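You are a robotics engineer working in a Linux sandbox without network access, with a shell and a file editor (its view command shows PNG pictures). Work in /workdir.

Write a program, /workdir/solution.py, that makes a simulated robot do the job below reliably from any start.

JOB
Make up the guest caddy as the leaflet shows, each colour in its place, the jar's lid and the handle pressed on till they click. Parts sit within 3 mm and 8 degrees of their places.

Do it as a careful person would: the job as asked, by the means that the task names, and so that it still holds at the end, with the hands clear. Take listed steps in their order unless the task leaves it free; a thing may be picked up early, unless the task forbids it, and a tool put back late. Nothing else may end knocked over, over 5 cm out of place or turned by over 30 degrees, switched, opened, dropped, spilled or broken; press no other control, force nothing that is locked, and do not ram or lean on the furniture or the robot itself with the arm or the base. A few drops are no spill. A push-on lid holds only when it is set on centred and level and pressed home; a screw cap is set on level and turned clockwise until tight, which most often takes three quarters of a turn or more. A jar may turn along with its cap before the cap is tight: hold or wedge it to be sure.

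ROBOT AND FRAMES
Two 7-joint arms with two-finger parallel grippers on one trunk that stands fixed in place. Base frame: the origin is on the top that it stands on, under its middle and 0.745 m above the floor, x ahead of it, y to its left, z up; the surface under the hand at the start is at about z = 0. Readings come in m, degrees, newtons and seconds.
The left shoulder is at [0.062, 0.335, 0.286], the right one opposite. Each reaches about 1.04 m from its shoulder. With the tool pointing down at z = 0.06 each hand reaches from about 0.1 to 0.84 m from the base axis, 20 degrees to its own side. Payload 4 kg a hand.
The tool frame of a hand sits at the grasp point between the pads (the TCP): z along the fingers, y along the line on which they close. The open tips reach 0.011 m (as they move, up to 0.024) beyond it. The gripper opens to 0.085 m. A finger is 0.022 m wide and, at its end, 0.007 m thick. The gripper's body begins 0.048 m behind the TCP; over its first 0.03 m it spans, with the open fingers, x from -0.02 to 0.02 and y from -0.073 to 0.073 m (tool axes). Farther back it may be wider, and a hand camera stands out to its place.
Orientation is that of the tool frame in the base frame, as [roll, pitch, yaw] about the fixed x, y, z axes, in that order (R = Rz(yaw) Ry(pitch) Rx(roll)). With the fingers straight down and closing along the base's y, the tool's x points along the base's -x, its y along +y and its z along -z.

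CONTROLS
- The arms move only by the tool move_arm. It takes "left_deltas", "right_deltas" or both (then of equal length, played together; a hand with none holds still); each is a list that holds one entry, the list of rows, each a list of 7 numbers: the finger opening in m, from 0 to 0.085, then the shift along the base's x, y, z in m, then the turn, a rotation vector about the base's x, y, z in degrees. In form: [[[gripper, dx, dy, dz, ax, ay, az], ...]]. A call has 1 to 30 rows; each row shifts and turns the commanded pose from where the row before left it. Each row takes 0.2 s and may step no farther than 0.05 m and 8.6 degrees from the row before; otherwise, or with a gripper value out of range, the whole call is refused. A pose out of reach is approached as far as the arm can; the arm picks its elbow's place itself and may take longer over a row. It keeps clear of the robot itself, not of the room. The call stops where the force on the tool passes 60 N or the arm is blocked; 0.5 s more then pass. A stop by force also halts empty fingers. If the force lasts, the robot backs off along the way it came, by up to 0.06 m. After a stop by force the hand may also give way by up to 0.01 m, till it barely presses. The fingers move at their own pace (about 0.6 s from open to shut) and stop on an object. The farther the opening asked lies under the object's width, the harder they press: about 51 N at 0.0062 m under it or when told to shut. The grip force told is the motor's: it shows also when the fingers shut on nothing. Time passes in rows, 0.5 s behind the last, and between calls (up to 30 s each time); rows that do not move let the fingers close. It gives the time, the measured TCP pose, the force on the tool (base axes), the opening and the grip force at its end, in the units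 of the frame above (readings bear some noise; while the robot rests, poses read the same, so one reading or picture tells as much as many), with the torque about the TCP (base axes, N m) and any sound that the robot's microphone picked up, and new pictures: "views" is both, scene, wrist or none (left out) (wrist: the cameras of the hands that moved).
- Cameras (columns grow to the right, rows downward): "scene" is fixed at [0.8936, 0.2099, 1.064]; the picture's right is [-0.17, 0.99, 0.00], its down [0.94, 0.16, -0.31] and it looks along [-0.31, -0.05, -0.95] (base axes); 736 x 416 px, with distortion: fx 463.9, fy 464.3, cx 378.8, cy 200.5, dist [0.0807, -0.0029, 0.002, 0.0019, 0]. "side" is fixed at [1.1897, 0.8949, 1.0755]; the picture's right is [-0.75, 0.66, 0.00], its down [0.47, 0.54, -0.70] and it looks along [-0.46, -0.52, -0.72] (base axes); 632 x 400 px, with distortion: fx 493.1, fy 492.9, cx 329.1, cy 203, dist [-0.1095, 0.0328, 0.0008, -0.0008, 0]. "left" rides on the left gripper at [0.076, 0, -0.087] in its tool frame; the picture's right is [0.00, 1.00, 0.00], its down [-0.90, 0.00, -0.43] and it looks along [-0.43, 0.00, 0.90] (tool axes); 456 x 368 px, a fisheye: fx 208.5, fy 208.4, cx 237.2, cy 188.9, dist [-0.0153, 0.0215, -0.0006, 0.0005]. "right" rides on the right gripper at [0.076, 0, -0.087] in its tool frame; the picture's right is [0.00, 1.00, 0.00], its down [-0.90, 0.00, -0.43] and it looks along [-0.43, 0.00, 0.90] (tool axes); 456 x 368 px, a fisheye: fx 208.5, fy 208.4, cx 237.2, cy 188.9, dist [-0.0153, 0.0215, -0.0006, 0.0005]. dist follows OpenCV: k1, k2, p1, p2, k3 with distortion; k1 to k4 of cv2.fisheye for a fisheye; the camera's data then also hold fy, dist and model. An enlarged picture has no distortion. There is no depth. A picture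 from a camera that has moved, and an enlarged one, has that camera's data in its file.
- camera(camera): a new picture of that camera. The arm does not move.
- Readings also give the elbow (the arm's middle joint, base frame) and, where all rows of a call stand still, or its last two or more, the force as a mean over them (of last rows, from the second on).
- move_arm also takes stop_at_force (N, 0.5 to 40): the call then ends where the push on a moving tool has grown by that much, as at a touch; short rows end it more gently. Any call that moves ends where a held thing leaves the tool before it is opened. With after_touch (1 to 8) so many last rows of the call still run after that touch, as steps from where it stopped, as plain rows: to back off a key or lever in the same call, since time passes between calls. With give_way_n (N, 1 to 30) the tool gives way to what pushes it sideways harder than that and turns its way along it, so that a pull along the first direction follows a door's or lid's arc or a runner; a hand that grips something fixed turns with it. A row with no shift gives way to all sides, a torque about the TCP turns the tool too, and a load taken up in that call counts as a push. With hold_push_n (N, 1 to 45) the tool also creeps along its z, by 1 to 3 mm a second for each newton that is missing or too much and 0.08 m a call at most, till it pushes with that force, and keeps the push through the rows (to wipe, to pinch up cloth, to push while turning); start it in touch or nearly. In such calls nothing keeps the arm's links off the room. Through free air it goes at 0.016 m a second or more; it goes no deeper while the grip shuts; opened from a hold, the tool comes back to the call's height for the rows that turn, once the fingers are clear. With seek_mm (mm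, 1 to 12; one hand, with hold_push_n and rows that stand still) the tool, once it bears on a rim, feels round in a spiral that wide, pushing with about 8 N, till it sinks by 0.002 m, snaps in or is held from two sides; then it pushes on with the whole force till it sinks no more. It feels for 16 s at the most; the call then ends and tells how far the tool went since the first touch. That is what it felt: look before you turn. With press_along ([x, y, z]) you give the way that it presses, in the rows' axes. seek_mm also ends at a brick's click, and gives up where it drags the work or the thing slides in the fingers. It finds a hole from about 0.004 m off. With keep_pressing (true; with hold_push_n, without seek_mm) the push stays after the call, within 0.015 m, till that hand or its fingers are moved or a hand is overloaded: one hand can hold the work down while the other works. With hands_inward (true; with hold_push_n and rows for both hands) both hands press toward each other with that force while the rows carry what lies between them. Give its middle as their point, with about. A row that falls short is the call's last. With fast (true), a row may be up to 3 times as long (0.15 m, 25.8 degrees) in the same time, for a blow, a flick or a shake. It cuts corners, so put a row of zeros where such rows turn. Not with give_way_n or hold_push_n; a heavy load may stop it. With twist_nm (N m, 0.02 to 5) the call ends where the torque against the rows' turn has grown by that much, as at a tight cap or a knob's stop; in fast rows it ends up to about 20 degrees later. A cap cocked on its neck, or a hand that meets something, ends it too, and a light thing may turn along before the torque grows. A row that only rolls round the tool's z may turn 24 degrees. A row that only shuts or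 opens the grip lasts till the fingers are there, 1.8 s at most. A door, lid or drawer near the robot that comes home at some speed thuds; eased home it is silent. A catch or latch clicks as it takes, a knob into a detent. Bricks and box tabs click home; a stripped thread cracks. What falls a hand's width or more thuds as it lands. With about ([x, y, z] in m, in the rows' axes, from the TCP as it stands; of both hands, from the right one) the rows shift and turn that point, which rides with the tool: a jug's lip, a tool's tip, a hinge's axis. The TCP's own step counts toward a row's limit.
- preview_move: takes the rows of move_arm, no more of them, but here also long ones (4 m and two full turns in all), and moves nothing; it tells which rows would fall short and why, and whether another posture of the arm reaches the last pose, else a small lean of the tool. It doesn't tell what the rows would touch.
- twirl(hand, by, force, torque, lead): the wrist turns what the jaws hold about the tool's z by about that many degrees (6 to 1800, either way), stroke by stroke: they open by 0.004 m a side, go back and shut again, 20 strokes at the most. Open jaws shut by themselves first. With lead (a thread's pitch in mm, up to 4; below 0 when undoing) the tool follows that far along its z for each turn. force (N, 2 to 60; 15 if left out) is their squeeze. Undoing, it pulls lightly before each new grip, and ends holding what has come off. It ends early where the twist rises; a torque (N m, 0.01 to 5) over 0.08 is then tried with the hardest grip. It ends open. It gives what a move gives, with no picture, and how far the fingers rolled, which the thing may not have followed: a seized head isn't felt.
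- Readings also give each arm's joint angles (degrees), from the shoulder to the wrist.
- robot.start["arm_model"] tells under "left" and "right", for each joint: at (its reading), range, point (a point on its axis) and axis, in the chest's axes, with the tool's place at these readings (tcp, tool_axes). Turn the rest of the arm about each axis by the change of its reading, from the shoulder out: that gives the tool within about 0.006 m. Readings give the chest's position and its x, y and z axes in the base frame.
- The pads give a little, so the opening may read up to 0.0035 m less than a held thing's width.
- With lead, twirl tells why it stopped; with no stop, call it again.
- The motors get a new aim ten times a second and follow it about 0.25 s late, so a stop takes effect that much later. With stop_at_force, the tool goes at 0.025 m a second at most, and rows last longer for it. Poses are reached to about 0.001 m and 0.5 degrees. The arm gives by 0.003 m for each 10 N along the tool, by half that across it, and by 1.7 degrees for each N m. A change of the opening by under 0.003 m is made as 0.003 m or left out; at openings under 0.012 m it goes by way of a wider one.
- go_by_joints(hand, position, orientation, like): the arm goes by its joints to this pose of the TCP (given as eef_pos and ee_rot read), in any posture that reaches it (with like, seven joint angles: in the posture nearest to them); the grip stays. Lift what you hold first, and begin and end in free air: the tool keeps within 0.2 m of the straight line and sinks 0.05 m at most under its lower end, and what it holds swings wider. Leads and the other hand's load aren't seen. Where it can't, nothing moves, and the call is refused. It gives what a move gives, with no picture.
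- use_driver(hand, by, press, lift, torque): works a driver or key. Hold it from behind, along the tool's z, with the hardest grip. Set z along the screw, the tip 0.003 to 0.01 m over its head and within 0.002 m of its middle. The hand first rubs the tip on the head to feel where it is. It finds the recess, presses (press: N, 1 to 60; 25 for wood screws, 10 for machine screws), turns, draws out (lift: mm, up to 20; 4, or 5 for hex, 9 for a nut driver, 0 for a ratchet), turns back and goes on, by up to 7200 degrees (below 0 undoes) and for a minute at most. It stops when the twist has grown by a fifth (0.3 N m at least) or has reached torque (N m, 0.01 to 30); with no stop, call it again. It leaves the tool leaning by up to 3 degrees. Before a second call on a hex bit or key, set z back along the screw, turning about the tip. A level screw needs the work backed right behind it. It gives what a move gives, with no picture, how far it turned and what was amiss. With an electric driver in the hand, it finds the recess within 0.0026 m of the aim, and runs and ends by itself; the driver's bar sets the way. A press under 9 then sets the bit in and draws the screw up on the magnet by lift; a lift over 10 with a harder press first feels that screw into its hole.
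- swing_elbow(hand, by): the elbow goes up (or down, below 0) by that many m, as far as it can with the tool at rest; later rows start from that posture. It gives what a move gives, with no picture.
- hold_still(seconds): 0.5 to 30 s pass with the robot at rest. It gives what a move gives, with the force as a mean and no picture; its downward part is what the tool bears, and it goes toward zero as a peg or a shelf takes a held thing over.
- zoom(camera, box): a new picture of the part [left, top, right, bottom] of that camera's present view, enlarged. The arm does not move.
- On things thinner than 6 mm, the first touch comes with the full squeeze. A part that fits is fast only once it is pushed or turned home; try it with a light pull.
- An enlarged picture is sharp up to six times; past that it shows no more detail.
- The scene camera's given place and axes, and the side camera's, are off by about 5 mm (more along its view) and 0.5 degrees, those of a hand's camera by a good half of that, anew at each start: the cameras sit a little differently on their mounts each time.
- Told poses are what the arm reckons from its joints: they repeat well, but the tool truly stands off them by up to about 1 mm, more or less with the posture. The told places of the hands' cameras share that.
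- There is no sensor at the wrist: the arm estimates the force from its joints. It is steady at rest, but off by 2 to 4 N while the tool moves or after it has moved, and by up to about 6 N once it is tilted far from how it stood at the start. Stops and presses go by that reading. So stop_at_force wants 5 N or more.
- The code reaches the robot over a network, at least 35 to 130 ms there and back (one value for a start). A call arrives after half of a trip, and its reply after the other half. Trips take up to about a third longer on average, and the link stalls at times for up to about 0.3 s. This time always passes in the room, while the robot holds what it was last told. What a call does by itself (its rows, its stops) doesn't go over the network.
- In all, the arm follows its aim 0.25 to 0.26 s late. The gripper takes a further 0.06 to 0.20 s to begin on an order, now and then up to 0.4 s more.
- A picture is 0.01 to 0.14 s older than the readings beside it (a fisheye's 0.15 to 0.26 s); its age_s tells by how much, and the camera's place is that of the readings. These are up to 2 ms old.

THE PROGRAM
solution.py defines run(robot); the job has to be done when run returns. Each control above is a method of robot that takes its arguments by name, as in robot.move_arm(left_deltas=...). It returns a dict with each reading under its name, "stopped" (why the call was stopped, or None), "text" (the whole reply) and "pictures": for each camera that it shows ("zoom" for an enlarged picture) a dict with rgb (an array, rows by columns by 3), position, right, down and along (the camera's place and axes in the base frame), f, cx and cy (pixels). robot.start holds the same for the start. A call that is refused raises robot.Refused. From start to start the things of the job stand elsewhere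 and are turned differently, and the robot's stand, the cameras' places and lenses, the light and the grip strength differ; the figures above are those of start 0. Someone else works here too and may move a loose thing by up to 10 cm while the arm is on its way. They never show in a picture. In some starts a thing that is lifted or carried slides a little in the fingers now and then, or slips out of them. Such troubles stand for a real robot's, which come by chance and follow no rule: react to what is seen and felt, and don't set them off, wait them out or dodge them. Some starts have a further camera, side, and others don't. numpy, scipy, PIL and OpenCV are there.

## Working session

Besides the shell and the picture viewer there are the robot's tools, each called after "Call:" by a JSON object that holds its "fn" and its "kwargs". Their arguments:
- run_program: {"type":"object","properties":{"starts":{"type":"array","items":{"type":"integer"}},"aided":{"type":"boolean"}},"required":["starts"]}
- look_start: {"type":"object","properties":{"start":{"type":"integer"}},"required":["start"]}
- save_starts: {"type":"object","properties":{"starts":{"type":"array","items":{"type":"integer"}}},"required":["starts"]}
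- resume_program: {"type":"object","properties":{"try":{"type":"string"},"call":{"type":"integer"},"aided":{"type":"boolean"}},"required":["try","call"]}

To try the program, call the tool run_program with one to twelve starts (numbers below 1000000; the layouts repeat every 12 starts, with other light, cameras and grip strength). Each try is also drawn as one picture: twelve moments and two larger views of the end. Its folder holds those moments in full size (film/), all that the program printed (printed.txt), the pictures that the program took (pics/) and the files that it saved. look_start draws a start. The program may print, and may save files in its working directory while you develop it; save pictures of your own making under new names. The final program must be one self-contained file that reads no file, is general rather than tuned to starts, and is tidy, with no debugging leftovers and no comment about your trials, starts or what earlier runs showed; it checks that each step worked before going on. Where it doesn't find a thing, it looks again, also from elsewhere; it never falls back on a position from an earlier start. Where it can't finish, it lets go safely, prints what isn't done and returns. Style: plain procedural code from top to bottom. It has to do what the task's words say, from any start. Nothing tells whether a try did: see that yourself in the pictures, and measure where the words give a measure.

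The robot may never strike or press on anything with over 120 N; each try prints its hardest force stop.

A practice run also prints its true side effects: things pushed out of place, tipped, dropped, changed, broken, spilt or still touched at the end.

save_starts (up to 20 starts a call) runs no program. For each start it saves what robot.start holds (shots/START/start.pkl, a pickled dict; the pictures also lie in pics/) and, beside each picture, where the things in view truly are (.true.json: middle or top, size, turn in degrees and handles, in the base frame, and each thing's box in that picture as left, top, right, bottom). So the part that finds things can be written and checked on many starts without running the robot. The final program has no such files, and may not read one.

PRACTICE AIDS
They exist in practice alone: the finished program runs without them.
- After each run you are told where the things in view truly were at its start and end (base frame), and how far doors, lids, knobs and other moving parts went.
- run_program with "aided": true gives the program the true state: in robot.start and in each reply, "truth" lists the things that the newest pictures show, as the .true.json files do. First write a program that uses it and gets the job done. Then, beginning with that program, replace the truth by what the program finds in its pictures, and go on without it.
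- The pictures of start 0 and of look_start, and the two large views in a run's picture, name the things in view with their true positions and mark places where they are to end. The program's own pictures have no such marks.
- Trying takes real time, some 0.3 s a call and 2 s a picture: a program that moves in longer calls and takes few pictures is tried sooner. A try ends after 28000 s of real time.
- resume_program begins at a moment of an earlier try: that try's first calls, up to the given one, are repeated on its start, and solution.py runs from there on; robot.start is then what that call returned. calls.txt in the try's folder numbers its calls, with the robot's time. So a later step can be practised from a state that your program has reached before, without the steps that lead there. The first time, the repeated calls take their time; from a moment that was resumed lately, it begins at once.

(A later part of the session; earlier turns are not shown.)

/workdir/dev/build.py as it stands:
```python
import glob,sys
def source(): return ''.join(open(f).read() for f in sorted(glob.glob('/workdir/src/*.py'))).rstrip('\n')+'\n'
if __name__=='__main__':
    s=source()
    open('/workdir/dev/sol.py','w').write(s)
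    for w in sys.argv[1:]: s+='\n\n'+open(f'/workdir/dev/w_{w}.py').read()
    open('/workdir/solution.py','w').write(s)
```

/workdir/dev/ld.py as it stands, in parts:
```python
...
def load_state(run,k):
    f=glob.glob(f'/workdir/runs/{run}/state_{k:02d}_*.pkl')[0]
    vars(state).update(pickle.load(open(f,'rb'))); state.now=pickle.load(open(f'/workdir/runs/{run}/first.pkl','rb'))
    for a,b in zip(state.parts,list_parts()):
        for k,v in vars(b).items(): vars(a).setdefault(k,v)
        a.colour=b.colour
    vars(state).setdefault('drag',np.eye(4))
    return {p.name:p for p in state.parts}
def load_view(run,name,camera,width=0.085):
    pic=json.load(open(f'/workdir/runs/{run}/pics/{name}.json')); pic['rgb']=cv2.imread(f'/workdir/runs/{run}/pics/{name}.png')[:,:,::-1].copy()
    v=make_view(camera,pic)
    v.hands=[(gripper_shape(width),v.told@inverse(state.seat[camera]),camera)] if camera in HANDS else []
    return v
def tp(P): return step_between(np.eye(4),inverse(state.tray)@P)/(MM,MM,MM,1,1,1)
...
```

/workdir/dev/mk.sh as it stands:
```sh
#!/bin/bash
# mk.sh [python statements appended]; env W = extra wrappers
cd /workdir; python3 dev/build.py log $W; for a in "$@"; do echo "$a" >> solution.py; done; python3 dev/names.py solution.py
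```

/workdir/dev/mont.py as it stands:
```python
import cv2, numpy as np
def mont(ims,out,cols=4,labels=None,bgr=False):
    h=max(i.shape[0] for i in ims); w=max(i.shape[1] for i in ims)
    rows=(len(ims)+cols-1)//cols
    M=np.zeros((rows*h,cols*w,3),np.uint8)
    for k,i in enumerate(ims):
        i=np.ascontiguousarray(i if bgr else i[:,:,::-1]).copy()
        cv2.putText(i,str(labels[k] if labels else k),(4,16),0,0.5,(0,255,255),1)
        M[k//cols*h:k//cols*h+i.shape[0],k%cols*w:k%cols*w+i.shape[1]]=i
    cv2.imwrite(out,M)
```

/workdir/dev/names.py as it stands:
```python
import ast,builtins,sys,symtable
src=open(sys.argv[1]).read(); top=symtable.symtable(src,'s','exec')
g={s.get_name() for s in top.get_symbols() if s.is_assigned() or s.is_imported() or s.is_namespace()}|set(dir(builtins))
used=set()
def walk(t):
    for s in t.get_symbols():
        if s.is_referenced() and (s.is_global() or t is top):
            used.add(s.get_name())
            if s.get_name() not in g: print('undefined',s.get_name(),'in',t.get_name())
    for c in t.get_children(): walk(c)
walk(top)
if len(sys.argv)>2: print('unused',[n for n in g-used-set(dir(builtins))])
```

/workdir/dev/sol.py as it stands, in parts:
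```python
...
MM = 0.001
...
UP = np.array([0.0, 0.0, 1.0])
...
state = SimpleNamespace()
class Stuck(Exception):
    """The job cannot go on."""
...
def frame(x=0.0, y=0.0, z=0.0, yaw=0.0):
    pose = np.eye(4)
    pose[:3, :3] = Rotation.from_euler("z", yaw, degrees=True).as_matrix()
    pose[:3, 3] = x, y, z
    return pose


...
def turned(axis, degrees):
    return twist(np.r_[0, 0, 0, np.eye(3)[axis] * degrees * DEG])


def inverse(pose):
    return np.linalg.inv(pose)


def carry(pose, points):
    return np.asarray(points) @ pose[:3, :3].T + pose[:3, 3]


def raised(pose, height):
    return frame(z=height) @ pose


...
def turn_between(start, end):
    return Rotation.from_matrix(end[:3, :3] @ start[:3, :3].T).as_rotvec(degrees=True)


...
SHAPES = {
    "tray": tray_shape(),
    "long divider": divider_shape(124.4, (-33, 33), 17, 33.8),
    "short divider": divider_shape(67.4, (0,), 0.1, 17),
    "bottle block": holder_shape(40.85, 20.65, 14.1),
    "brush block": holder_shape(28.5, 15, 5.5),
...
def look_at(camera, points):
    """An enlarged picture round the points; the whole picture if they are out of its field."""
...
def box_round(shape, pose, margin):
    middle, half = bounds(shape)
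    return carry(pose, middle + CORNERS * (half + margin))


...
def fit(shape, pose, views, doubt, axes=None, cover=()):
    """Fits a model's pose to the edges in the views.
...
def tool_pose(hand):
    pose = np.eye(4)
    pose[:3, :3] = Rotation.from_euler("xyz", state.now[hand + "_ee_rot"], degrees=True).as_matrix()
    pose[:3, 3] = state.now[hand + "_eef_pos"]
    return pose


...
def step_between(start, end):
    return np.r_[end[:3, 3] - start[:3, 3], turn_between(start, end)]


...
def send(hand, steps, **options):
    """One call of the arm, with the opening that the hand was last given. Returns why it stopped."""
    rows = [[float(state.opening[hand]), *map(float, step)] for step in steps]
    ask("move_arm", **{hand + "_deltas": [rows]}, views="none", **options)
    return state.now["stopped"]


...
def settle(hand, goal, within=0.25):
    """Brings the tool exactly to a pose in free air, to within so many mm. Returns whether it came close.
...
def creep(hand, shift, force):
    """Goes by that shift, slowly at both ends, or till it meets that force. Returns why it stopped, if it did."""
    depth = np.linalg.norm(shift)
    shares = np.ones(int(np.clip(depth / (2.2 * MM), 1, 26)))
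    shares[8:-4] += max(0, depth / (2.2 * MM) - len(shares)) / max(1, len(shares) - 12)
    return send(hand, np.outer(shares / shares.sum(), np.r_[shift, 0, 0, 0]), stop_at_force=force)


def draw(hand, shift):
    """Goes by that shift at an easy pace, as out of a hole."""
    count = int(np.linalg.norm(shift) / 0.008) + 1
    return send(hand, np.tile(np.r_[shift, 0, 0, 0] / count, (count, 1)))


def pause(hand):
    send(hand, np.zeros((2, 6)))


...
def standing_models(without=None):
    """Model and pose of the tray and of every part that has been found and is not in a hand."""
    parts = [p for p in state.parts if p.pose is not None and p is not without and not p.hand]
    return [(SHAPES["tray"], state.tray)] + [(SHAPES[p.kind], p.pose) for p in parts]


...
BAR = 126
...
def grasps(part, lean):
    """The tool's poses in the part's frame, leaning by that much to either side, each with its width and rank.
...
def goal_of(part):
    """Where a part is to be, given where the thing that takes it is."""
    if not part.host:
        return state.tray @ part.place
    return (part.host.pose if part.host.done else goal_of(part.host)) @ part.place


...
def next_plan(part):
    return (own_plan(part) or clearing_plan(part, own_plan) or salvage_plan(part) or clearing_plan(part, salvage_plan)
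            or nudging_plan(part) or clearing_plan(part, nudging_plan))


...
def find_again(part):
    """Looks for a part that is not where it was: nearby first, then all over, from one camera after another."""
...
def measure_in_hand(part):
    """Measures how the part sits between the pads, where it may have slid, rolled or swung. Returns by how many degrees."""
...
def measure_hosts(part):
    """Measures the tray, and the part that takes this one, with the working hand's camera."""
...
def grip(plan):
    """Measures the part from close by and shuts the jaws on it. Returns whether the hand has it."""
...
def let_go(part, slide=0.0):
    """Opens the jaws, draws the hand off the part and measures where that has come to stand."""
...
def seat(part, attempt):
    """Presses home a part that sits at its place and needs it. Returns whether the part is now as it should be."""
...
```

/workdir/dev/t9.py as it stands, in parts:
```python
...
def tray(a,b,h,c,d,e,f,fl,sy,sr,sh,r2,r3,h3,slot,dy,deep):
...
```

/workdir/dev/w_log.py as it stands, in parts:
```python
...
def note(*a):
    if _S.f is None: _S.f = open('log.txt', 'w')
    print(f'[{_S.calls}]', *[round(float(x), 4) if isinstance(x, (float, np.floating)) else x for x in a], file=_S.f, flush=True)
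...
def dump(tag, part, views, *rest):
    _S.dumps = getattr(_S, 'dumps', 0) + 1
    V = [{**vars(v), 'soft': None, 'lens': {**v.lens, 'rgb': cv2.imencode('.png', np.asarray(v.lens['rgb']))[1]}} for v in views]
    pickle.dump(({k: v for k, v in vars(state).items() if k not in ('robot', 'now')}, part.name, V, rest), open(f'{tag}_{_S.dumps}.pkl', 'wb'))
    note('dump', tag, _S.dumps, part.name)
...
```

```bash
cd /workdir && cat > dev/w_jam.py <<'EOF'
OFFS = [(0, 0), (2, 0), (-2, 0), (4, 0), (-4, 0), (0, 3), (6, 0), (-6, 0)]
def carry_out(plan):
    part, hand = plan.part, plan.hand
    for off in OFFS:
        for _ in range(3):
            if not part.sure: find_again(part)
            plan = next_plan(part); hand = plan.hand
            if grip(plan): break
        pause(hand); R = state.tray[:3, :3]
        F = lambda: R.T @ np.array(state.now[hand + '_force'])
        note('OFF', off, hand, 'gripped', F())
        shift = R @ np.r_[off, 0] * MM
        if any(off): send(hand, [np.r_[shift, 0, 0, 0], np.zeros(6), np.zeros(6)])
        note('  shifted', F()); start = tool_pose(hand)
        for k in range(5):
            stop = send(hand, [np.r_[0, 0, .004, 0, 0, 0]] * 2 + [np.zeros(6)] * 2)
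            note('  up', (tool_pose(hand) - start)[:3, 3] / MM, F(), stop)
        view = look_at(hand, box_round(SHAPES['tray'], state.tray, .03))
        dump('lift', part, [view], tool_pose(hand))
        note('  tray', fit(SHAPES['tray'], state.tray, [view], (3, 3, 3, 1, 1, 1))[1], measure_in_hand(part))
        back = start @ np.eye(4); back[:3, 3] -= shift
        settle(hand, raised(back, .034), .4); creep(hand, back[:3, 3] - tool_pose(hand)[:3, 3], 8)
        let_go(part); measure_hosts(part); part.visited = []; part.failed = []
    raise Stuck('stop')
EOF
W=jam dev/mk.sh "ONLY=[18]"
```

```text
(no output)
```

Call:
{"fn": "run_program", "kwargs": {"starts": [72], "aided": true}}

```text
start 72: the program crashed; ended at 410 s after 221 calls; force stops 0; side effects: none; picture: runs/048_start72/film.png
truly, at the start (base frame, m): long divider middle [0.668, 0.21, 0.029], turned 90.0 degrees; short divider middle [0.605, -0.045, 0.029], turned 90.0 degrees; short divider middle [0.605, 0.465, 0.029], turned 90.0 degrees; bottle block middle [0.437, 0.005, 0.034], turned 90.0 degrees; bottle block middle [0.437, 0.415, 0.034], turned 90.0 degrees; toothbrush block middle [0.437, -0.095, 0.034], turned 90.0 degrees; soap dish middle [0.667, -0.11, 0.034], turned 174.0 degrees; lavender soap middle [0.665, -0.03, 0.023], turned 90.0 degrees; travel shampoo bottle middle [0.562, -0.194, 0.054], turned 146.0 degrees; travel conditioner bottle middle [0.688, 0.553, 0.054], turned 137.0 degrees; travel body wash bottle middle [0.644, -0.179, 0.054], turned -74.0 degrees; travel lotion bottle middle [0.492, -0.188, 0.054], turned -65.0 degrees; travel toothbrush middle [0.428, 0.554, 0.076], turned 90.0 degrees; travel toothbrush middle [0.478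, 0.602, 0.076], turned 90.0 degrees; bath cap carton middle [0.437, 0.502, 0.047], turned 90.0 degrees; nail kit carton middle [0.522, 0.406, 0.047], turned 90.0 degrees
truly, at the end (base frame, m): long divider middle [0.668, 0.21, 0.029], turned 90.0 degrees; short divider middle [0.605, -0.045, 0.029], turned 90.0 degrees; short divider middle [0.605, 0.465, 0.029], turned 90.0 degrees; bottle block middle [0.437, 0.005, 0.034], turned 90.0 degrees; bottle block middle [0.437, 0.415, 0.034], turned 90.0 degrees; toothbrush block middle [0.437, -0.095, 0.034], turned 90.0 degrees; soap dish middle [0.667, -0.11, 0.034], turned 174.0 degrees; lavender soap middle [0.665, -0.03, 0.023], turned 90.0 degrees; travel shampoo bottle middle [0.562, -0.194, 0.054], turned 146.0 degrees; travel conditioner bottle middle [0.688, 0.553, 0.054], turned 137.0 degrees; travel body wash bottle middle [0.644, -0.179, 0.054], turned -74.0 degrees; travel lotion bottle middle [0.492, -0.188, 0.054], turned -65.0 degrees; travel toothbrush middle [0.428, 0.554, 0.076], turned 90.0 degrees; travel toothbrush middle [0.478, 0.602, 0.076], turned 90.0 degrees; bath cap carton middle [0.437, 0.502, 0.047], turned 90.0 degrees; nail kit carton middle [0.522, 0.406, 0.047], turned 90.0 degrees
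Traceback (most recent call last):
  File "solution.py", line 2383, in run
    try: _run(p)
         ~~~~^^^
  File "solution.py", line 2297, in run
    do_step(part)
    ~~~~~~~^^^^^^
  File "solution.py", line 2359, in do_step
    _step(part)
    ~~~~~^^^^^^
  File "solution.py", line 2193, in do_step
    carry_out(plan)
    ~~~~~~~~~^^^^^^
  File "solution.py", line 2395, in carry_out
    plan = next_plan(part); hand = plan.hand
                                   ^^^^^^^^^
AttributeError: 'NoneType' object has no attribute 'hand'
```

```bash
cd /workdir; sed -n '/STEP handle/,$p' runs/048_start72/log.txt | cut -c1-170 | grep -v "   at " | head -90
```

```text
[78] STEP handle t 176.8 real 254
[78] plan handle place left 0.018 0.031 15.727
[85]    fit 2 grip handle 0.93 [-0.92  0.08 -0.61  0.16 -0.2  -0.02]
[85]    fit 3 grip handle 0.9 [-0.24  0.05 -0.    0.   -0.    0.03]
[92] grip 17.7 37.9 7.0
[93] OFF (0, 0) left gripped [0.3 0.3 0.5]
[93]   shifted [0.3 0.3 0.5]
[94]   up [ 0.6 -0.4  7.6] [ 0.1 -0.1 -3.8] None
[95]   up [ 0.2 -0.2 15.7] [ 0.3 -0.1 -3.5] None
[96]   up [ 0.5 -0.2 24.3] [ 0.1  0.6 -2.5] None
[97]   up [ 0.9 -0.4 32.1] [-1.1   0.49 -3.2 ] None
[98]   up [ 0.7 -0.3 40.4] [-0.81  1.6  -2.9 ] None
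[99] dump lift 1 handle
[99]    fit 4 carry_out tray 0.94 [ 0.23 -0.2   0.35 -0.04 -0.05 -0.02]
[100]    fit 5 measure_in_hand handle 0.86 [ 0.27  0.09  0.37  0.18 -0.48  0.21]
[100]    fit 6 measure_in_hand handle 0.91 [-0.1   0.23  3.3  -0.18 -0.39  0.28]
[100]   tray 0.9416 0.5527
[106]    fit 7 look_after handle 0.9 [ 0.08 -0.21  0.02  0.    0.19 -0.15]
[106]    fit 8 look_after handle 0.91 [-0.18 -0.09 -0.   -0.   -0.   -0.01]
[107]    fit 9 measure_hosts tray 0.97 [ 0.22 -0.75  0.27 -0.01 -0.03 -0.  ]
[114]    fit 10 grip handle 0.93 [ 0.34  0.05 -0.3  -0.05 -0.2   0.03]
[117] grip 17.7 37.9 7.0
[118] OFF (2, 0) left gripped [1.1  0.81 1.9 ]
[119]   shifted [-1.    0.49  2.2 ]
[120]   up [ 0.2 -0.1  8. ] [ 0.09  1.2  -0.9 ] None
[121]   up [ 0.6 -0.1 16. ] [-0.11  0.8  -2.3 ] None
[122]   up [ 0.4 -0.4 23.9] [-0.31  1.2  -2.3 ] None
[123]   up [ 0.7 -0.1 32. ] [-0.   0.3 -2.3] None
[124]   up [ 0.3 -0.1 40. ] [-0.1 -0.  -2.6] None
[125] dump lift 2 handle
[125]    fit 11 carry_out tray 0.9 [ 0.04  0.56 -0.05 -0.01  0.   -0.03]
[126]    fit 12 measure_in_hand handle 0.9 [-0.08  0.08  0.57 -1.17 -0.01  0.34]
[126]   tray 0.9044 1.2145
[132]    fit 13 look_after handle 0.85 [ 0.21  0.24 -0.04  0.01 -0.16  0.16]
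[132]    fit 14 look_after handle 0.85 [-0.29  0.09  0.    0.   -0.    0.02]
[133]    fit 15 measure_hosts tray 0.98 [ 0.29  0.57  0.2  -0.   -0.03 -0.  ]
[140]    fit 16 grip handle 0.86 [ 1.13  0.13 -0.61  0.11 -0.45 -0.13]
[140]    fit 17 grip handle 0.85 [-0.26 -0.02  0.    0.   -0.    0.07]
[148] grip 17.7 37.7 7.0
[149] OFF (-2, 0) left gripped [ 2.09  1.31 -0.8 ]
[150]   shifted [ 4.49  2.42 -0.7 ]
[151]   up [-0.7 -0.2  7. ] [ 2.09  1.61 -2.6 ] None
[152]   up [-0.9  0.1 15.2] [ 1.4   0.31 -1.5 ] None
[153]   up [-0.7 -0.2 23.8] [ 1.1  -0.09 -1.3 ] None
[154]   up [-0.7 -0.1 31.4] [-0.1  0.4 -0.8] None
[155]   up [-0.5  0.4 39.2] [-0.1  0.2 -1.7] None
[156] dump lift 3 handle
[156]    fit 18 carry_out tray 0.93 [-0.43 -0.03 -0.16 -0.01 -0.02 -0.01]
[157]    fit 19 measure_in_hand handle 0.85 [ 0.5  -0.07  0.63  1.58 -0.29  0.08]
[157]    fit 20 measure_in_hand handle 0.97 [-0.06  0.09  5.92  1.04  0.01  0.24]
[157]   tray 0.9279 1.0653
[163]   ! move_arm ['stopped in row 7 (left hand): touch']
[167]    fit 21 look_after handle 0.51 [ 0.12 -0.02  0.06 -0.    0.14  0.2 ]
[167]    fit 22 look_after handle 0.56 [-1.11 -1.06 -0.2  -0.31  0.79 -1.38]
[168]    fit 23 measure_hosts tray 0.96 [-0.26 -0.24 -0.01 -0.   -0.02  0.01]
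[172]    fit 24 look_round handle 0.48 [-3.36  0.5   0.26  0.07 -0.76 -2.7 ]
[173]     search handle 0.5155 0.5299 [-80.43 -43.09   0.58  -0.37   0.47  -0.12]
[174]     search handle 0.5125 0.5615 [ -80.9    26.74    0.21   -0.51    0.05 -179.14]
[175]     search handle 0.3961 0.5977 [-137.3   -19.18    0.01    0.2    -0.24   -0.79]
[176]     search handle 0.8947 0.7487 [ -37.7     8.47   -3.29 -125.27    4.11  125.36]
[177]     search handle 0.4465 0.4483 [ -35.75   43.83   -3.31 -125.35    4.27  125.39]
[178]     search handle 0.4008 0.4643 [ -39.21  -15.41   -2.74 -126.87   -0.68  126.87]
[189] dump round 4 handle
[189]    mould 0.6446
[189]    mould 0.6424
[189]    mould 0.63
[189]    mould 0.6291
[189]    mould 0.6253
[189]    mould 0.6251
[189]    mould 0.6238
[189]    mould 0.6235
[189]    mould 0.6227
[189]    mould 0.6217
[189]    mould 0.6191
[189]    mould 0.6189
[189]    mould 0.6178
[189]    mould 0.6167
[189]    mould 0.6161
[189]    mould 0.6142
[189]    mould 0.6137
[189]    mould 0.6122
[189]    mould 0.6113
[189]    mould 0.6095
[189]    mould 0.6093
[189]    mould 0.6082
[189]    mould 0.6076
[189]    mould 0.6076
[189]    mould 0.6074
[189]    mould 0.6071
[189]    mould 0.6055
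```

```bash
cd /workdir && cat dev/ld.py; cat runs/047_start72/pics/1000_zoom.json; echo; sed -n 251,316p src/25_find.py; sed -n 1,27p src/25_find.py; sed -n 414,425p src/25_find.py; cat dev/dbg.py | head -30
```

```text
from sol import *
import sol,pickle,glob,sys,json,dbg,time
np.set_printoptions(precision=2,suppress=True,linewidth=200)
sol.note=lambda *a:print(*a)
def load_state(run,k):
    f=glob.glob(f'/workdir/runs/{run}/state_{k:02d}_*.pkl')[0]
    vars(state).update(pickle.load(open(f,'rb'))); state.now=pickle.load(open(f'/workdir/runs/{run}/first.pkl','rb'))
    for a,b in zip(state.parts,list_parts()):
        for k,v in vars(b).items(): vars(a).setdefault(k,v)
        a.colour=b.colour
    vars(state).setdefault('drag',np.eye(4))
    return {p.name:p for p in state.parts}
def load_view(run,name,camera,width=0.085):
    pic=json.load(open(f'/workdir/runs/{run}/pics/{name}.json')); pic['rgb']=cv2.imread(f'/workdir/runs/{run}/pics/{name}.png')[:,:,::-1].copy()
    v=make_view(camera,pic)
    v.hands=[(gripper_shape(width),v.told@inverse(state.seat[camera]),camera)] if camera in HANDS else []
    return v
def tp(P): return step_between(np.eye(4),inverse(state.tray)@P)/(MM,MM,MM,1,1,1)
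def load_round(run,k,tag='round'):
    st,name,V,rest=pickle.load(open(f'/workdir/runs/{run}/{tag}_{k}.pkl','rb'))
    vars(state).update(st); state.now=pickle.load(open(f'/workdir/runs/{run}/first.pkl','rb')); views=[]; vars(state).setdefault('drag',np.eye(4))
    for a,b in zip(state.parts,list_parts()):
        for k,v in vars(b).items(): vars(a).setdefault(k,v)
        a.colour=b.colour
    for v in V:
        v=SimpleNamespace(**v); v.lens['rgb']=cv2.imdecode(v.lens['rgb'],1); v.soft=cv2.GaussianBlur(16*np.sqrt(np.asarray(v.lens['rgb'],np.float32)+8),(0,0),.8); views.append(v)
    return next(p for p in state.parts if p.name==name),views,rest
def pt(six): return state.tray@stepped(np.eye(4),np.array(six)*(MM,MM,MM,1,1,1))
{"position": [0.5735, 0.1326, 0.2837], "right": [-0.9691, -0.004, 0.2468], "down": [0.1031, 0.902, 0.4192], "along": [-0.2244, 0.4317, -0.8737], "f": 185.4, "cx": 219.6, "cy": 247.7, "age_s": 0.209}
def rightness(part, pose, views):
    """A small bonus for a pose that has the part the right way up, where the outline can hardly tell."""
    if part.kind == "carton":
        return 0.02 * pose[2, 2] + np.clip(0.03 * print_match(part, pose, views), -0.06, 0.06)
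    return 0.02 * pose[2, 2]


def judge(part, pose, views, doubt):
    """Fits a part to the views from a rough pose. Returns a mark from 0 to 1 and the pose."""
    shape, cover, doubt = SHAPES[part.kind], models_near(pose, part), np.array(doubt, float)
    if part.kind in ROUND and tilt_of(pose) < 20:
        doubt[5] = 0
    pose, support = fit(shape, pose, views, doubt, cover=cover)
    if part.kind == "brush block":
        crosswise = fit(shape, pose @ frame(yaw=90), views, (2, 2, 2, 1, 1, 2), cover=cover)
        pose, support = crosswise if crosswise[1] > support else (pose, support)
    flipped = pose @ frame(z=0.044) @ turned(1, 180)
    if "block" in part.kind and pose[2, 2] < -0.3:
        pose = flipped
    if part.kind == "dish":
        pose = max((pose, flipped), key=lambda side: recess_match(side, views, cover))
    if part.kind == "brush":
        spin = max(range(0, 360, 20), key=lambda spin: bristle_match(part, pose @ frame(yaw=spin), views))
        if 30 < spin < 330:
            spun = fit(shape, pose @ frame(yaw=spin), views, (3, 3, 3, 1, 1, 25), pose @ frame(z=0.07), cover)
            pose, support = spun if spun[1] > support - 0.06 else (pose, support)
    if behind_leaflet(carry(pose, bounds(shape)[0])):
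        return 0.0, pose
    sunk = min(map(ground_under, box_round(shape, pose, 0))) - lowest(shape, pose)
    if sunk > 0.6 * MM or -2.5 * MM < sunk < -0.4 * MM and tilt_of(pose) > 80:
        pose, held_up = fit(shape, raised(pose, sunk), views, np.minimum(doubt, (3, 3, 0, 0, 0, 2)), cover=cover)
        support = max(held_up, support - 0.05 * abs(sunk) / MM)
    return support * min(1, colour_match(part, pose, views, cover) / 0.19), pose


def best_of(findings):
    return max(findings, key=lambda finding: finding[0], default=(0.0, None))


def examine(part, pose, camera, *doubts):
    """Measures a part in an enlarged picture, with the wider doubts if need be. Returns a mark and the pose."""
    view, best = look_at(camera, box_round(SHAPES[part.kind], pose, 0.014)), (0.0, pose)
    for doubt in doubts:
        if best[0] < SURE:
            found = judge(part, pose, [view], doubt)
            best = found if found[0] > best[0] + 0.08 else best
    return best


def search(part, views, low, high, attitudes=None):
    """Looks for a part in a patch, first upright, then tipped over. Returns a mark and the likeliest pose.

    Each likely pose is tested in an enlarged picture from the camera of the last view.
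    """
    best = (0.0, None)
    for attitude in attitudes or ATTITUDES.get(part.kind, ATTITUDES["box"]):
        for rough, score in spot(part, views, low, high, attitude, 4):
            mark, pose = judge(part, rough, views, (6, 6, 3, 0, 0, 6))
            if mark > 0.45:
                mark, pose = examine(part, pose, views[-1].camera, (4, 4, 4, 2, 2, 25 if part.kind == "brush" else 4))
                note('    search', part.name, score, mark, step_between(np.eye(4), inverse(state.tray) @ pose) / (MM, MM, MM, 1, 1, 1))
            best = best_of([best, (mark + min(score, 0.5) / 4 - 0.1, pose)])
            if best[0] > SURE:
                return best
    return best



# ---------------------------------------------------------------- finding things

def spot_tray(view):
    """The tray's rough pose from a far view: a wooden oblong on the mat, the long divider before it."""
    cell = 0.005
    x, y = np.meshgrid(np.arange(0.1, 1.0, cell), np.arange(-0.7, 0.7, cell), indexing="ij")
    ground = np.stack([x, y, np.full_like(x, MAT_Z + 0.02)], -1)
    colour = np.log(pixels_at(view, view.soft, ground))
    wood = np.clip(2 * colour[..., 0] - colour[..., 1] - colour[..., 2], -0.1, 0.55)
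    wood[~in_sight(view, ground.reshape(-1, 3)).reshape(x.shape)] = 0.2
    u, v = np.meshgrid(*[np.arange(-40, 41) * cell] * 2, indexing="ij")
    best = (-np.inf, None)
    for yaw in range(0, 360, 3):
        a, b = np.moveaxis(carry(frame(yaw=-yaw), np.stack([u, v, 0 * u], -1))[..., :2], -1, 0)
        inside = (np.abs(a) < 0.074) & (np.abs(b) < 0.131)
        border = (np.abs(a) < 0.105) & (np.abs(b) < 0.16) & ~inside
        front, back = [(np.abs(a - s * 0.123) < 0.008) & (np.abs(b) < 0.12) for s in (1, -1)]
        pattern = inside / inside.sum() - border / border.sum() + 0.3 * (front / front.sum() - back / back.sum())
        score = cv2.filter2D(wood, -1, pattern.astype(np.float32))
        at = np.unravel_index(score.argmax(), score.shape)
        if score[at] > best[0]:
            best = (score[at], frame(x[at], y[at], MAT_Z, yaw))
    return best[1], best[0]


            note('   mould', scores[k])
    return poses[:5]


def far_views(low, high):
    """Enlarged pictures of a patch from the scene camera."""
    edges = np.linspace(low[1], high[1], int((high[1] - low[1]) / 0.4) + 2)
    return [look_at("scene", carry(state.tray, [(x, y, z) for x in (low[0], high[0]) for y in (a - 0.03, b + 0.03)
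                                                for z in (0, 0.12)])) for a, b in zip(edges, edges[1:])]
import sys; sys.path.insert(0,'/workdir/dev')
import numpy as np, cv2, pickle
from mont import mont
np.set_printoptions(precision=4,suppress=True,linewidth=170)
def draw(S,view,items,k=2,cover=(),col=(255,0,0)):
    im=cv2.resize(np.asarray(view.lens['rgb']),None,fx=k,fy=k,interpolation=cv2.INTER_CUBIC)
    for shape,T in items:
        P,D=S.outline(shape,S.carry(S.inverse(T),view.pose[:3,3]),0.0012);P=S.carry(T,P)
        P=P[S.in_sight(view,P,[(shape,T),*cover])]
        for u,v in S.project(view.lens,view.pose,P):
            x,y=int(round((u+.5)*k-.5)),int(round((v+.5)*k-.5))
            im[max(y,0):y+1+(k>1),max(x,0):x+1+(k>1)]=col
    return im
```

```bash
cd /workdir/dev && cat > t40.py <<'EOF'
from ld import *
from mont import mont
P=load_state('048_start72',18)
for p in state.parts[:-1]:
    p.pose=goal_of(p); p.done=True
R='047_start72'; ims=[]
for name,cam in (('967_zoom','left'),('979_zoom','left'),('987_zoom','left'),('1000_zoom','left'),('1003_zoom','left'),('1050_zoom','left'),('984_zoom','scene'),('1090_zoom','scene')):
    v=load_view(R,name,cam,.018 if name[0]=='1' else .031); t=time.time(); best=[]
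    for x,y in product(np.arange(-.06,.021,.01),(0,)):
        mv=state.tray@frame(x,y)@inverse(state.tray)
        cover=[(s,mv@p) for s,p in standing_models()[1:-1]]
        best.append(fit(SHAPES['tray'],mv@state.tray,[v],(7,7,3,.5,.5,3),cover=cover))
    pose,s=max(best,key=lambda f:f[1]); print(name,np.round([b[1] for b in best],2),tp(pose),round(time.time()-t,1))
    items=[(SHAPES['tray'],pose)]
    if cam=='left':
        tool=v.told@inverse(state.seat[cam]); print('   tool',tp(tool))
        h=P['handle']
        if name[0]=='9':
            hp,s=fit(SHAPES['handle'],h.pose,[v],(6,6,6,3,3,3)); print('   handle',s,tp(hp)); g=inverse(tool)@hp
        else:
            grasp=[c[0] for c in grasps(h,15) if c[2]==0]
            grasp=min(grasp,key=lambda g:np.linalg.norm(turn_between(h.pose@g,tool)))
            before=tool@inverse(grasp); pivot=tool.copy(); pivot[:3,3]=carry(before,(0,0,BAR*MM))
            fs=[(*fit(SHAPES['handle'],pivot@turned(0,r)@inverse(pivot)@before,[v],(3,2,20,7,6,1.5),pivot),r) for r in range(-75,76,15)]
            hp,s,r=max(fs,key=lambda f:f[1]); print('   handle',np.round([f[1] for f in fs],2),r,step_between(np.eye(4),inverse(pivot)@hp@inverse(before)@pivot)/(MM,MM,MM,1,1,1))
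        items.append((SHAPES['handle'],hp))
    ims.append(cv2.resize(dbg.draw(sol,v,items,1),(456,456)))
cv2.imwrite('a.png',np.vstack([np.hstack(ims[:4]),np.hstack(ims[4:])])[:,:,::-1])
EOF
python3 t40.py
```

```text
967_zoom [0.55 0.39 0.33 0.24 0.55 0.78 0.94 0.86 0.6 ] [-0.07 -0.8   0.41 -0.02 -0.01  0.03] 1.4
   tool [-105.43   -0.13  194.24  119.16 -119.2   -15.51]
   handle 0.9278350515463918 [-122.75   -0.92   -0.81   -0.04   -0.2     0.07]
979_zoom [0.56 0.41 0.36 0.27 0.44 0.53 0.95 0.76 0.71] [ 0.26 -0.53 -0.11  0.   -0.03 -0.1 ] 1.4
   tool [-121.22   43.25  198.72  123.05 -130.97    0.12]
   handle 0.8794326241134752 [-122.76   -1.2    -0.64   -0.31   -2.83    0.1 ]
987_zoom [0.43 0.49 0.3  0.32 0.73 0.87 0.87 0.83 0.5 ] [-1.9  -0.78  0.35 -0.02  0.    0.72] 1.3
   tool [-116.11   -1.29  195.88  121.1  -120.98  -12.73]
   handle 0.8808290155440415 [-123.48   -1.51    0.44   -0.1    -2.36    0.07]
1000_zoom [0.89 0.91 0.6  0.61 0.38 0.42 0.21 0.39 0.49] [-51.86   2.86   0.21  -0.02   0.    -1.78] 1.3
   tool [   5.38    1.13  187.75  120.29 -119.15  -15.03]
   handle [0.52 0.62 0.94 0.61 0.9  0.75 0.61 0.65 0.66 0.75 0.91] -45 [ -0.65  -0.66   9.74 -42.47   0.96   0.84]
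1003_zoom [0.77 0.77 0.59 0.41 0.35 0.39 0.47 0.21 0.39] [-55.27   2.44   0.2   -0.    -0.01  -0.69] 0.9
   tool [-123.33   -2.83  195.7  -127.48  125.64    2.04]
   handle [0.6  0.64 0.87 0.67 0.84 0.68 0.57 0.58 0.48 0.72 0.88] 75 [-0.3  -0.5   9.77 75.24  1.9  -0.97]
1050_zoom [0.86 0.82 0.65 0.48 0.45 0.47 0.39 0.24 0.38] [-53.59   2.71   0.1    0.01  -0.01  -1.24] 0.8
   tool [-123.46   -5.54  190.69 -125.55  123.15    0.6 ]
   handle [0.69 0.69 0.66 0.63 0.84 0.43 0.76 0.82 0.63 0.62 0.56] -15 [ -0.54  -0.89   9.47 -16.27   4.48   0.77]
984_zoom [0.54 0.56 0.41 0.58 0.75 0.73 0.91 0.87 0.68] [ 0.63  0.09  0.07  0.    0.01 -0.18] 1.5
1090_zoom [0.91 0.91 0.75 0.62 0.58 0.46 0.32 0.38 0.46] [-52.33   2.99   0.17  -0.02   0.    -1.65] 1.5
```

View /workdir/dev/a.png

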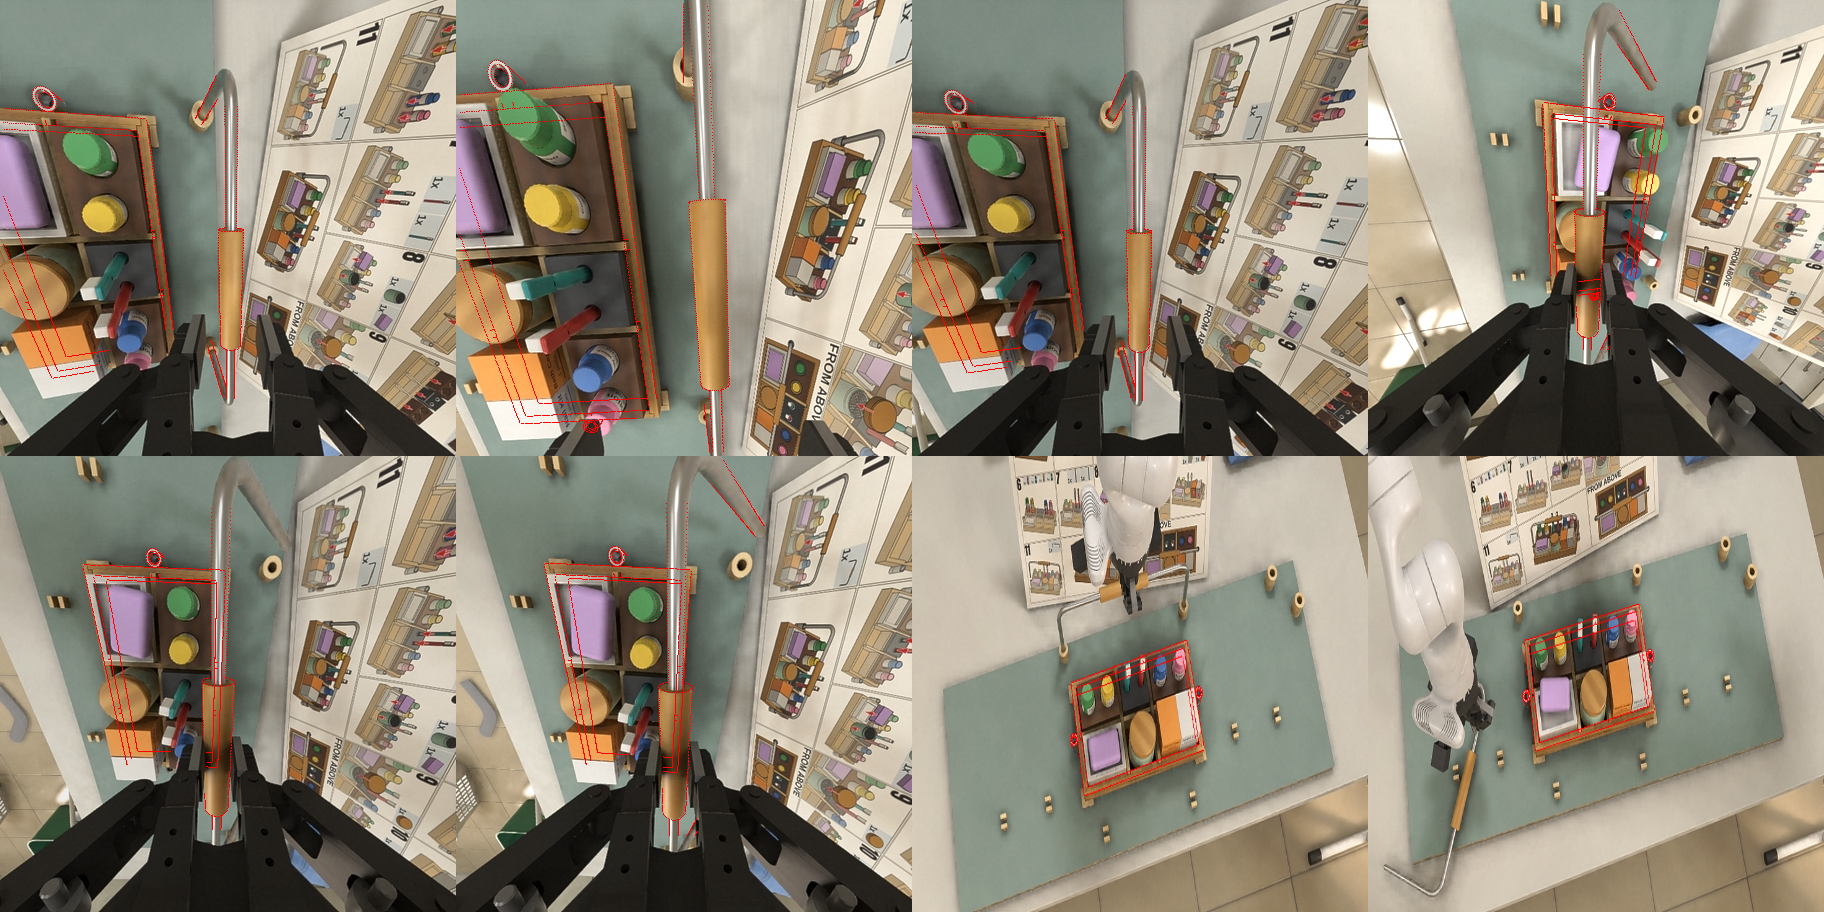

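```bash
cd /workdir && cat > dev/w_jam.py <<'EOF'
OFFS = [(5, 0), (-5, 0), (7, 0), (-7, 0), (0, 5), (9, 0), (-9, 0)]
def carry_out(plan):
    part, hand = plan.part, plan.hand
    for _ in range(3):
        if not part.sure: find_again(part)
        plan = next_plan(part); hand = plan.hand
        if grip(plan): break
    pause(hand); R = state.tray[:3, :3]; home = tool_pose(hand)
    F = lambda: R.T @ np.array(state.now[hand + '_force'])
    for off in OFFS:
        for mode in ('steps', 'creep'):
            note('OFF', off, mode, hand, F())
            shift = R @ np.r_[off, 0] * MM
            send(hand, [np.r_[home[:3, 3] + shift - tool_pose(hand)[:3, 3], 0, 0, 0], np.zeros(6), np.zeros(6)])
            note('  shifted', F()); start = tool_pose(hand)
            if mode == 'creep':
                stop = creep(hand, .016 * UP, 7); note('  crept', (tool_pose(hand) - start)[:3, 3] / MM, F(), stop and stop[:30])
            else:
                for k in range(3):
                    stop = send(hand, [np.r_[0, 0, .0027, 0, 0, 0]] * 2 + [np.zeros(6)] * 2)
                    note('  up', (tool_pose(hand) - start)[:3, 3] / MM, F(), stop)
            view = look_at(hand, box_round(SHAPES['tray'], state.tray, .03))
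            pose, s = fit(SHAPES['tray'], state.tray, [view], (8, 5, 10, 1, 4, 1))
            note('  tray', s, step_between(np.eye(4), inverse(state.tray) @ pose) / (MM, MM, MM, 1, 1, 1))
            creep(hand, start[:3, 3] - tool_pose(hand)[:3, 3], 12)
            send(hand, [np.r_[home[:3, 3] - tool_pose(hand)[:3, 3], 0, 0, 0], np.zeros(6), np.zeros(6)])
    let_go(part)
    raise Stuck('stop')
EOF
W=jam dev/mk.sh "RESUME='/workdir/runs/048_start72/state_18_call78.pkl'"
```

```text
(no output)
```

Call:
{"fn": "resume_program", "kwargs": {"try": "048_start72", "call": 78, "aided": true}}

```text
start 72: the program ran to its end; ended at 320 s after 108 calls; force stops 0; side effects: none; picture: runs/049_start72/film.png
truly, at the start (base frame, m): long divider middle [0.668, 0.21, 0.029], turned 90.0 degrees; short divider middle [0.605, -0.045, 0.029], turned 90.0 degrees; short divider middle [0.605, 0.465, 0.029], turned 90.0 degrees; bottle block middle [0.437, 0.005, 0.034], turned 90.0 degrees; bottle block middle [0.437, 0.415, 0.034], turned 90.0 degrees; toothbrush block middle [0.437, -0.095, 0.034], turned 90.0 degrees; soap dish middle [0.667, -0.11, 0.034], turned 174.0 degrees; lavender soap middle [0.665, -0.03, 0.023], turned 90.0 degrees; travel shampoo bottle middle [0.562, -0.194, 0.054], turned 146.0 degrees; travel conditioner bottle middle [0.688, 0.553, 0.054], turned 137.0 degrees; travel body wash bottle middle [0.644, -0.179, 0.054], turned -74.0 degrees; travel lotion bottle middle [0.492, -0.188, 0.054], turned -65.0 degrees; travel toothbrush middle [0.428, 0.554, 0.076], turned 90.0 degrees; travel toothbrush middle [0.478, 0.602, 0.076], turned 90.0 degrees; bath cap carton middle [0.437, 0.502, 0.047], turned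 90.0 degrees; nail kit carton middle [0.522, 0.406, 0.047], turned 90.0 degrees
truly, at the end (base frame, m): long divider middle [0.664, 0.209, 0.029], turned 90.0 degrees; short divider middle [0.603, -0.046, 0.029], turned 90.0 degrees; short divider middle [0.599, 0.464, 0.029], turned 90.0 degrees; bottle block middle [0.434, 0.003, 0.034], turned 90.0 degrees; bottle block middle [0.431, 0.413, 0.034], turned 90.0 degrees; toothbrush block middle [0.435, -0.097, 0.034], turned 90.0 degrees; soap dish middle [0.665, -0.111, 0.034], turned 175.0 degrees; lavender soap middle [0.663, -0.031, 0.023], turned 90.0 degrees; travel shampoo bottle middle [0.561, -0.195, 0.054], turned 147.0 degrees; travel conditioner bottle middle [0.682, 0.553, 0.054], turned 138.0 degrees; travel body wash bottle middle [0.643, -0.18, 0.054], turned -74.0 degrees; travel lotion bottle middle [0.491, -0.19, 0.054], turned -65.0 degrees; travel toothbrush middle [0.422, 0.552, 0.076], turned 90.0 degrees; travel toothbrush middle [0.471, 0.6, 0.076], turned 90.0 degrees; bath cap carton middle [0.431, 0.5, 0.047], turned 90.0 degrees; nail kit carton middle [0.517, 0.404, 0.047], turned 90.0 degrees
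Stopped: stop
Not done: long divider, left short divider, right short divider, left bottle block, right bottle block, toothbrush block, soap dish, green bottle, yellow bottle, blue bottle, pink bottle, teal toothbrush, red toothbrush, jar, soap, jar's lid, orange carton, white carton, handle
```

```bash
cd /workdir; cut -c1-150 runs/049_start72/log.txt | grep -v "   at \|   fit" | head -120
```

```text
[81] STEP handle t 179.2 real 167
[81] plan handle place left 0.018 0.031 15.727
[94] grip 17.7 37.8 7.0
[95] OFF (5, 0) steps left [0.6 0.4 1.3]
[96]   shifted [-3.2   0.78  3.1 ]
[97]   up [ 0.8 -0.3  4.4] [-2.61  0.99 -2.2 ] None
[98]   up [ 1.7 -0.5 10.7] [-1.3   0.19 -2.6 ] None
[99]   up [ 1.7 -0.5 15.9] [-1.1   0.29 -2.5 ] None
[100]   tray 0.8958 [-0.09 -0.12  0.35 -0.01 -0.08 -0.04]
[102] OFF (5, 0) creep left [1.59 2.31 0.6 ]
[103]   shifted [-2.71  1.89  1.9 ]
[104]   crept [ 1.   0.4 16.2] [-0.31  1.4  -2.9 ] None
[105]   tray 0.9032 [-0.21 -0.02  0.53 -0.02 -0.1   0.01]
[107] OFF (-5, 0) steps left [ 2.8   0.22 -0.4 ]
[108]   shifted [ 4.4  -0.68 -0.7 ]
[109]   up [-0.3 -0.2  5.2] [ 1.5  -0.39 -1.9 ] None
[110]   up [-0.3  0.  10.6] [ 0.5  0.6 -2.5] None
[111]   up [-0.5  0.1 16.3] [ 0.6  0.6 -2.3] None
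[112]   tray 0.9596 [ 0.22 -0.05  0.87 -0.02 -0.12  0.01]
[114] OFF (-5, 0) creep left [-4.01  1.08  2.  ]
[115]   shifted [1.29 1.41 1.4 ]
[116]   crept [-1.   0.3 16.1] [ 0.8 -0.4 -2. ] None
[117]   tray 0.9571 [ 0.03 -0.18  0.73 -0.02 -0.08 -0.02]
[119] OFF (7, 0) steps left [-2.8  -0.72  2.3 ]
[120]   shifted [-7.4  -0.14  1.7 ]
[121]   up [0.1 1.2 1.8] [-4.21  1.88 -6.7 ] None
[122]   up [-0.6  3.3  4.5] [ -3.52   3.28 -11.4 ] None
[123]   up [-1.8  5.   7.5] [ -3.53   5.68 -17.4 ] None
[124]   tray 0.9524 [ 0.16  0.02  0.9  -0.02  0.13 -0.02]
[126] OFF (7, 0) creep left [-0.65  8.5  -0.7 ]
[127]   shifted [-5.23  5.77  6.6 ]
[128]   ! move_arm ['stopped in row 6 (left hand): touch']
[128]   crept [ 0.2 -2.1  2.7] [-2.91  1.88 -0.8 ] stopped in row 6 (left hand): 
[129]   tray 0.9392 [ 0.3   0.14  0.48 -0.   -0.04 -0.05]
[131] OFF (-7, 0) steps left [ 2.9  -0.78  2.4 ]
[132]   shifted [ 5.51 -1.87 -0.8 ]
[133]   up [0.1 1.5 2. ] [ 6.8   0.04 -7.  ] None
[134]   up [0.3 2.8 4. ] [  8.4    0.75 -14.7 ] None
[135]   up [-0.4  4.2  7.6] [  8.89   1.25 -18.4 ] None
[136]   tray 0.9555 [-2.02 -0.51  0.53 -0.06 -0.04  0.1 ]
[138] OFF (-7, 0) creep left [-4.51  2.68  1.7 ]
[139]   shifted [1.69 1.31 0.  ]
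[140]   crept [-0.6 -0.5 16. ] [ 0.49  1.2  -1.8 ] None
[141]   tray 0.9424 [-1.58 -0.84  0.22 -0.05 -0.07  0.06]
[143] OFF (0, 5) steps left [-3.99 -1.82  1.8 ]
[144]   shifted [-3.55 -8.92  4.3 ]
[145]   up [-0.5  1.7  2. ] [-1.77 -5.71 -3.2 ] None
[146]   up [-2.1  3.9  4.9] [-1.99 -2.51 -6.7 ] None
[147]   up [-2.3  4.1  5.4] [  0.72  -4.2  -16.4 ] None
[148]   tray 0.9595 [-1.82 -0.73  0.45 -0.07 -0.05  0.09]
[150] OFF (0, 5) creep left [-2.02  4.09 -0.5 ]
[151]   shifted [-0.38 -2.8   1.1 ]
[152]   crept [-0.6  1.5 14. ] [ 0.7  0.1 -3.8] None
[153]   tray 0.9231 [-2.01 -0.41  0.34 -0.04 -0.03  0.08]
[155] OFF (9, 0) steps left [ 0.9 -0.6  4.5]
[156]   shifted [-13.88  -3.48   9.3 ]
[157]   up [0. 0. 0.] [-11.38  -4.46  -1.2 ] None
[158]   up [0.3 2.  3. ] [-9.09 -1.25 -6.7 ] None
[159]   up [-0.6  3.6  6.1] [ -8.41   1.05 -13.3 ] None
[160]   tray 0.9567 [-1.6  -0.48  0.53 -0.04 -0.04  0.11]
[162] OFF (9, 0) creep left [-6.53  5.26  1.  ]
[163]   shifted [-18.72   3.2    7.6 ]
[164]   ! move_arm ['stopped in row 3 (left hand): touch']
[164]   crept [-0.3  0.4 -0.2] [-0.8  0.1  1.9] stopped in row 3 (left hand): 
[165]   tray 0.9489 [-1.89 -0.48  0.3  -0.06 -0.09  0.1 ]
[167] OFF (-9, 0) steps left [ 1.9  -0.29  2.5 ]
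[168]   shifted [ 3.81 -1.48  0.9 ]
[169]   up [-0.1  1.1  1.7] [ 4.7   0.63 -6.2 ] None
[170]   up [-0.1  2.7  4. ] [  6.69   1.94 -12.7 ] None
[171]   up [-0.5  3.8  7.4] [  8.68   3.35 -18.2 ] None
[172]   tray 0.9555 [-3.88 -1.19  0.37 -0.11 -0.06  0.26]
[174] OFF (-9, 0) creep left [-4.12  3.38  2.7 ]
[175]   shifted [3.6  0.82 2.  ]
[176]   crept [-1.   1.  14.6] [-0.71  1.4  -2.9 ] None
[177]   tray 0.9645 [-3.68 -1.37  0.31 -0.12 -0.06  0.22]
[186] END real 721
```

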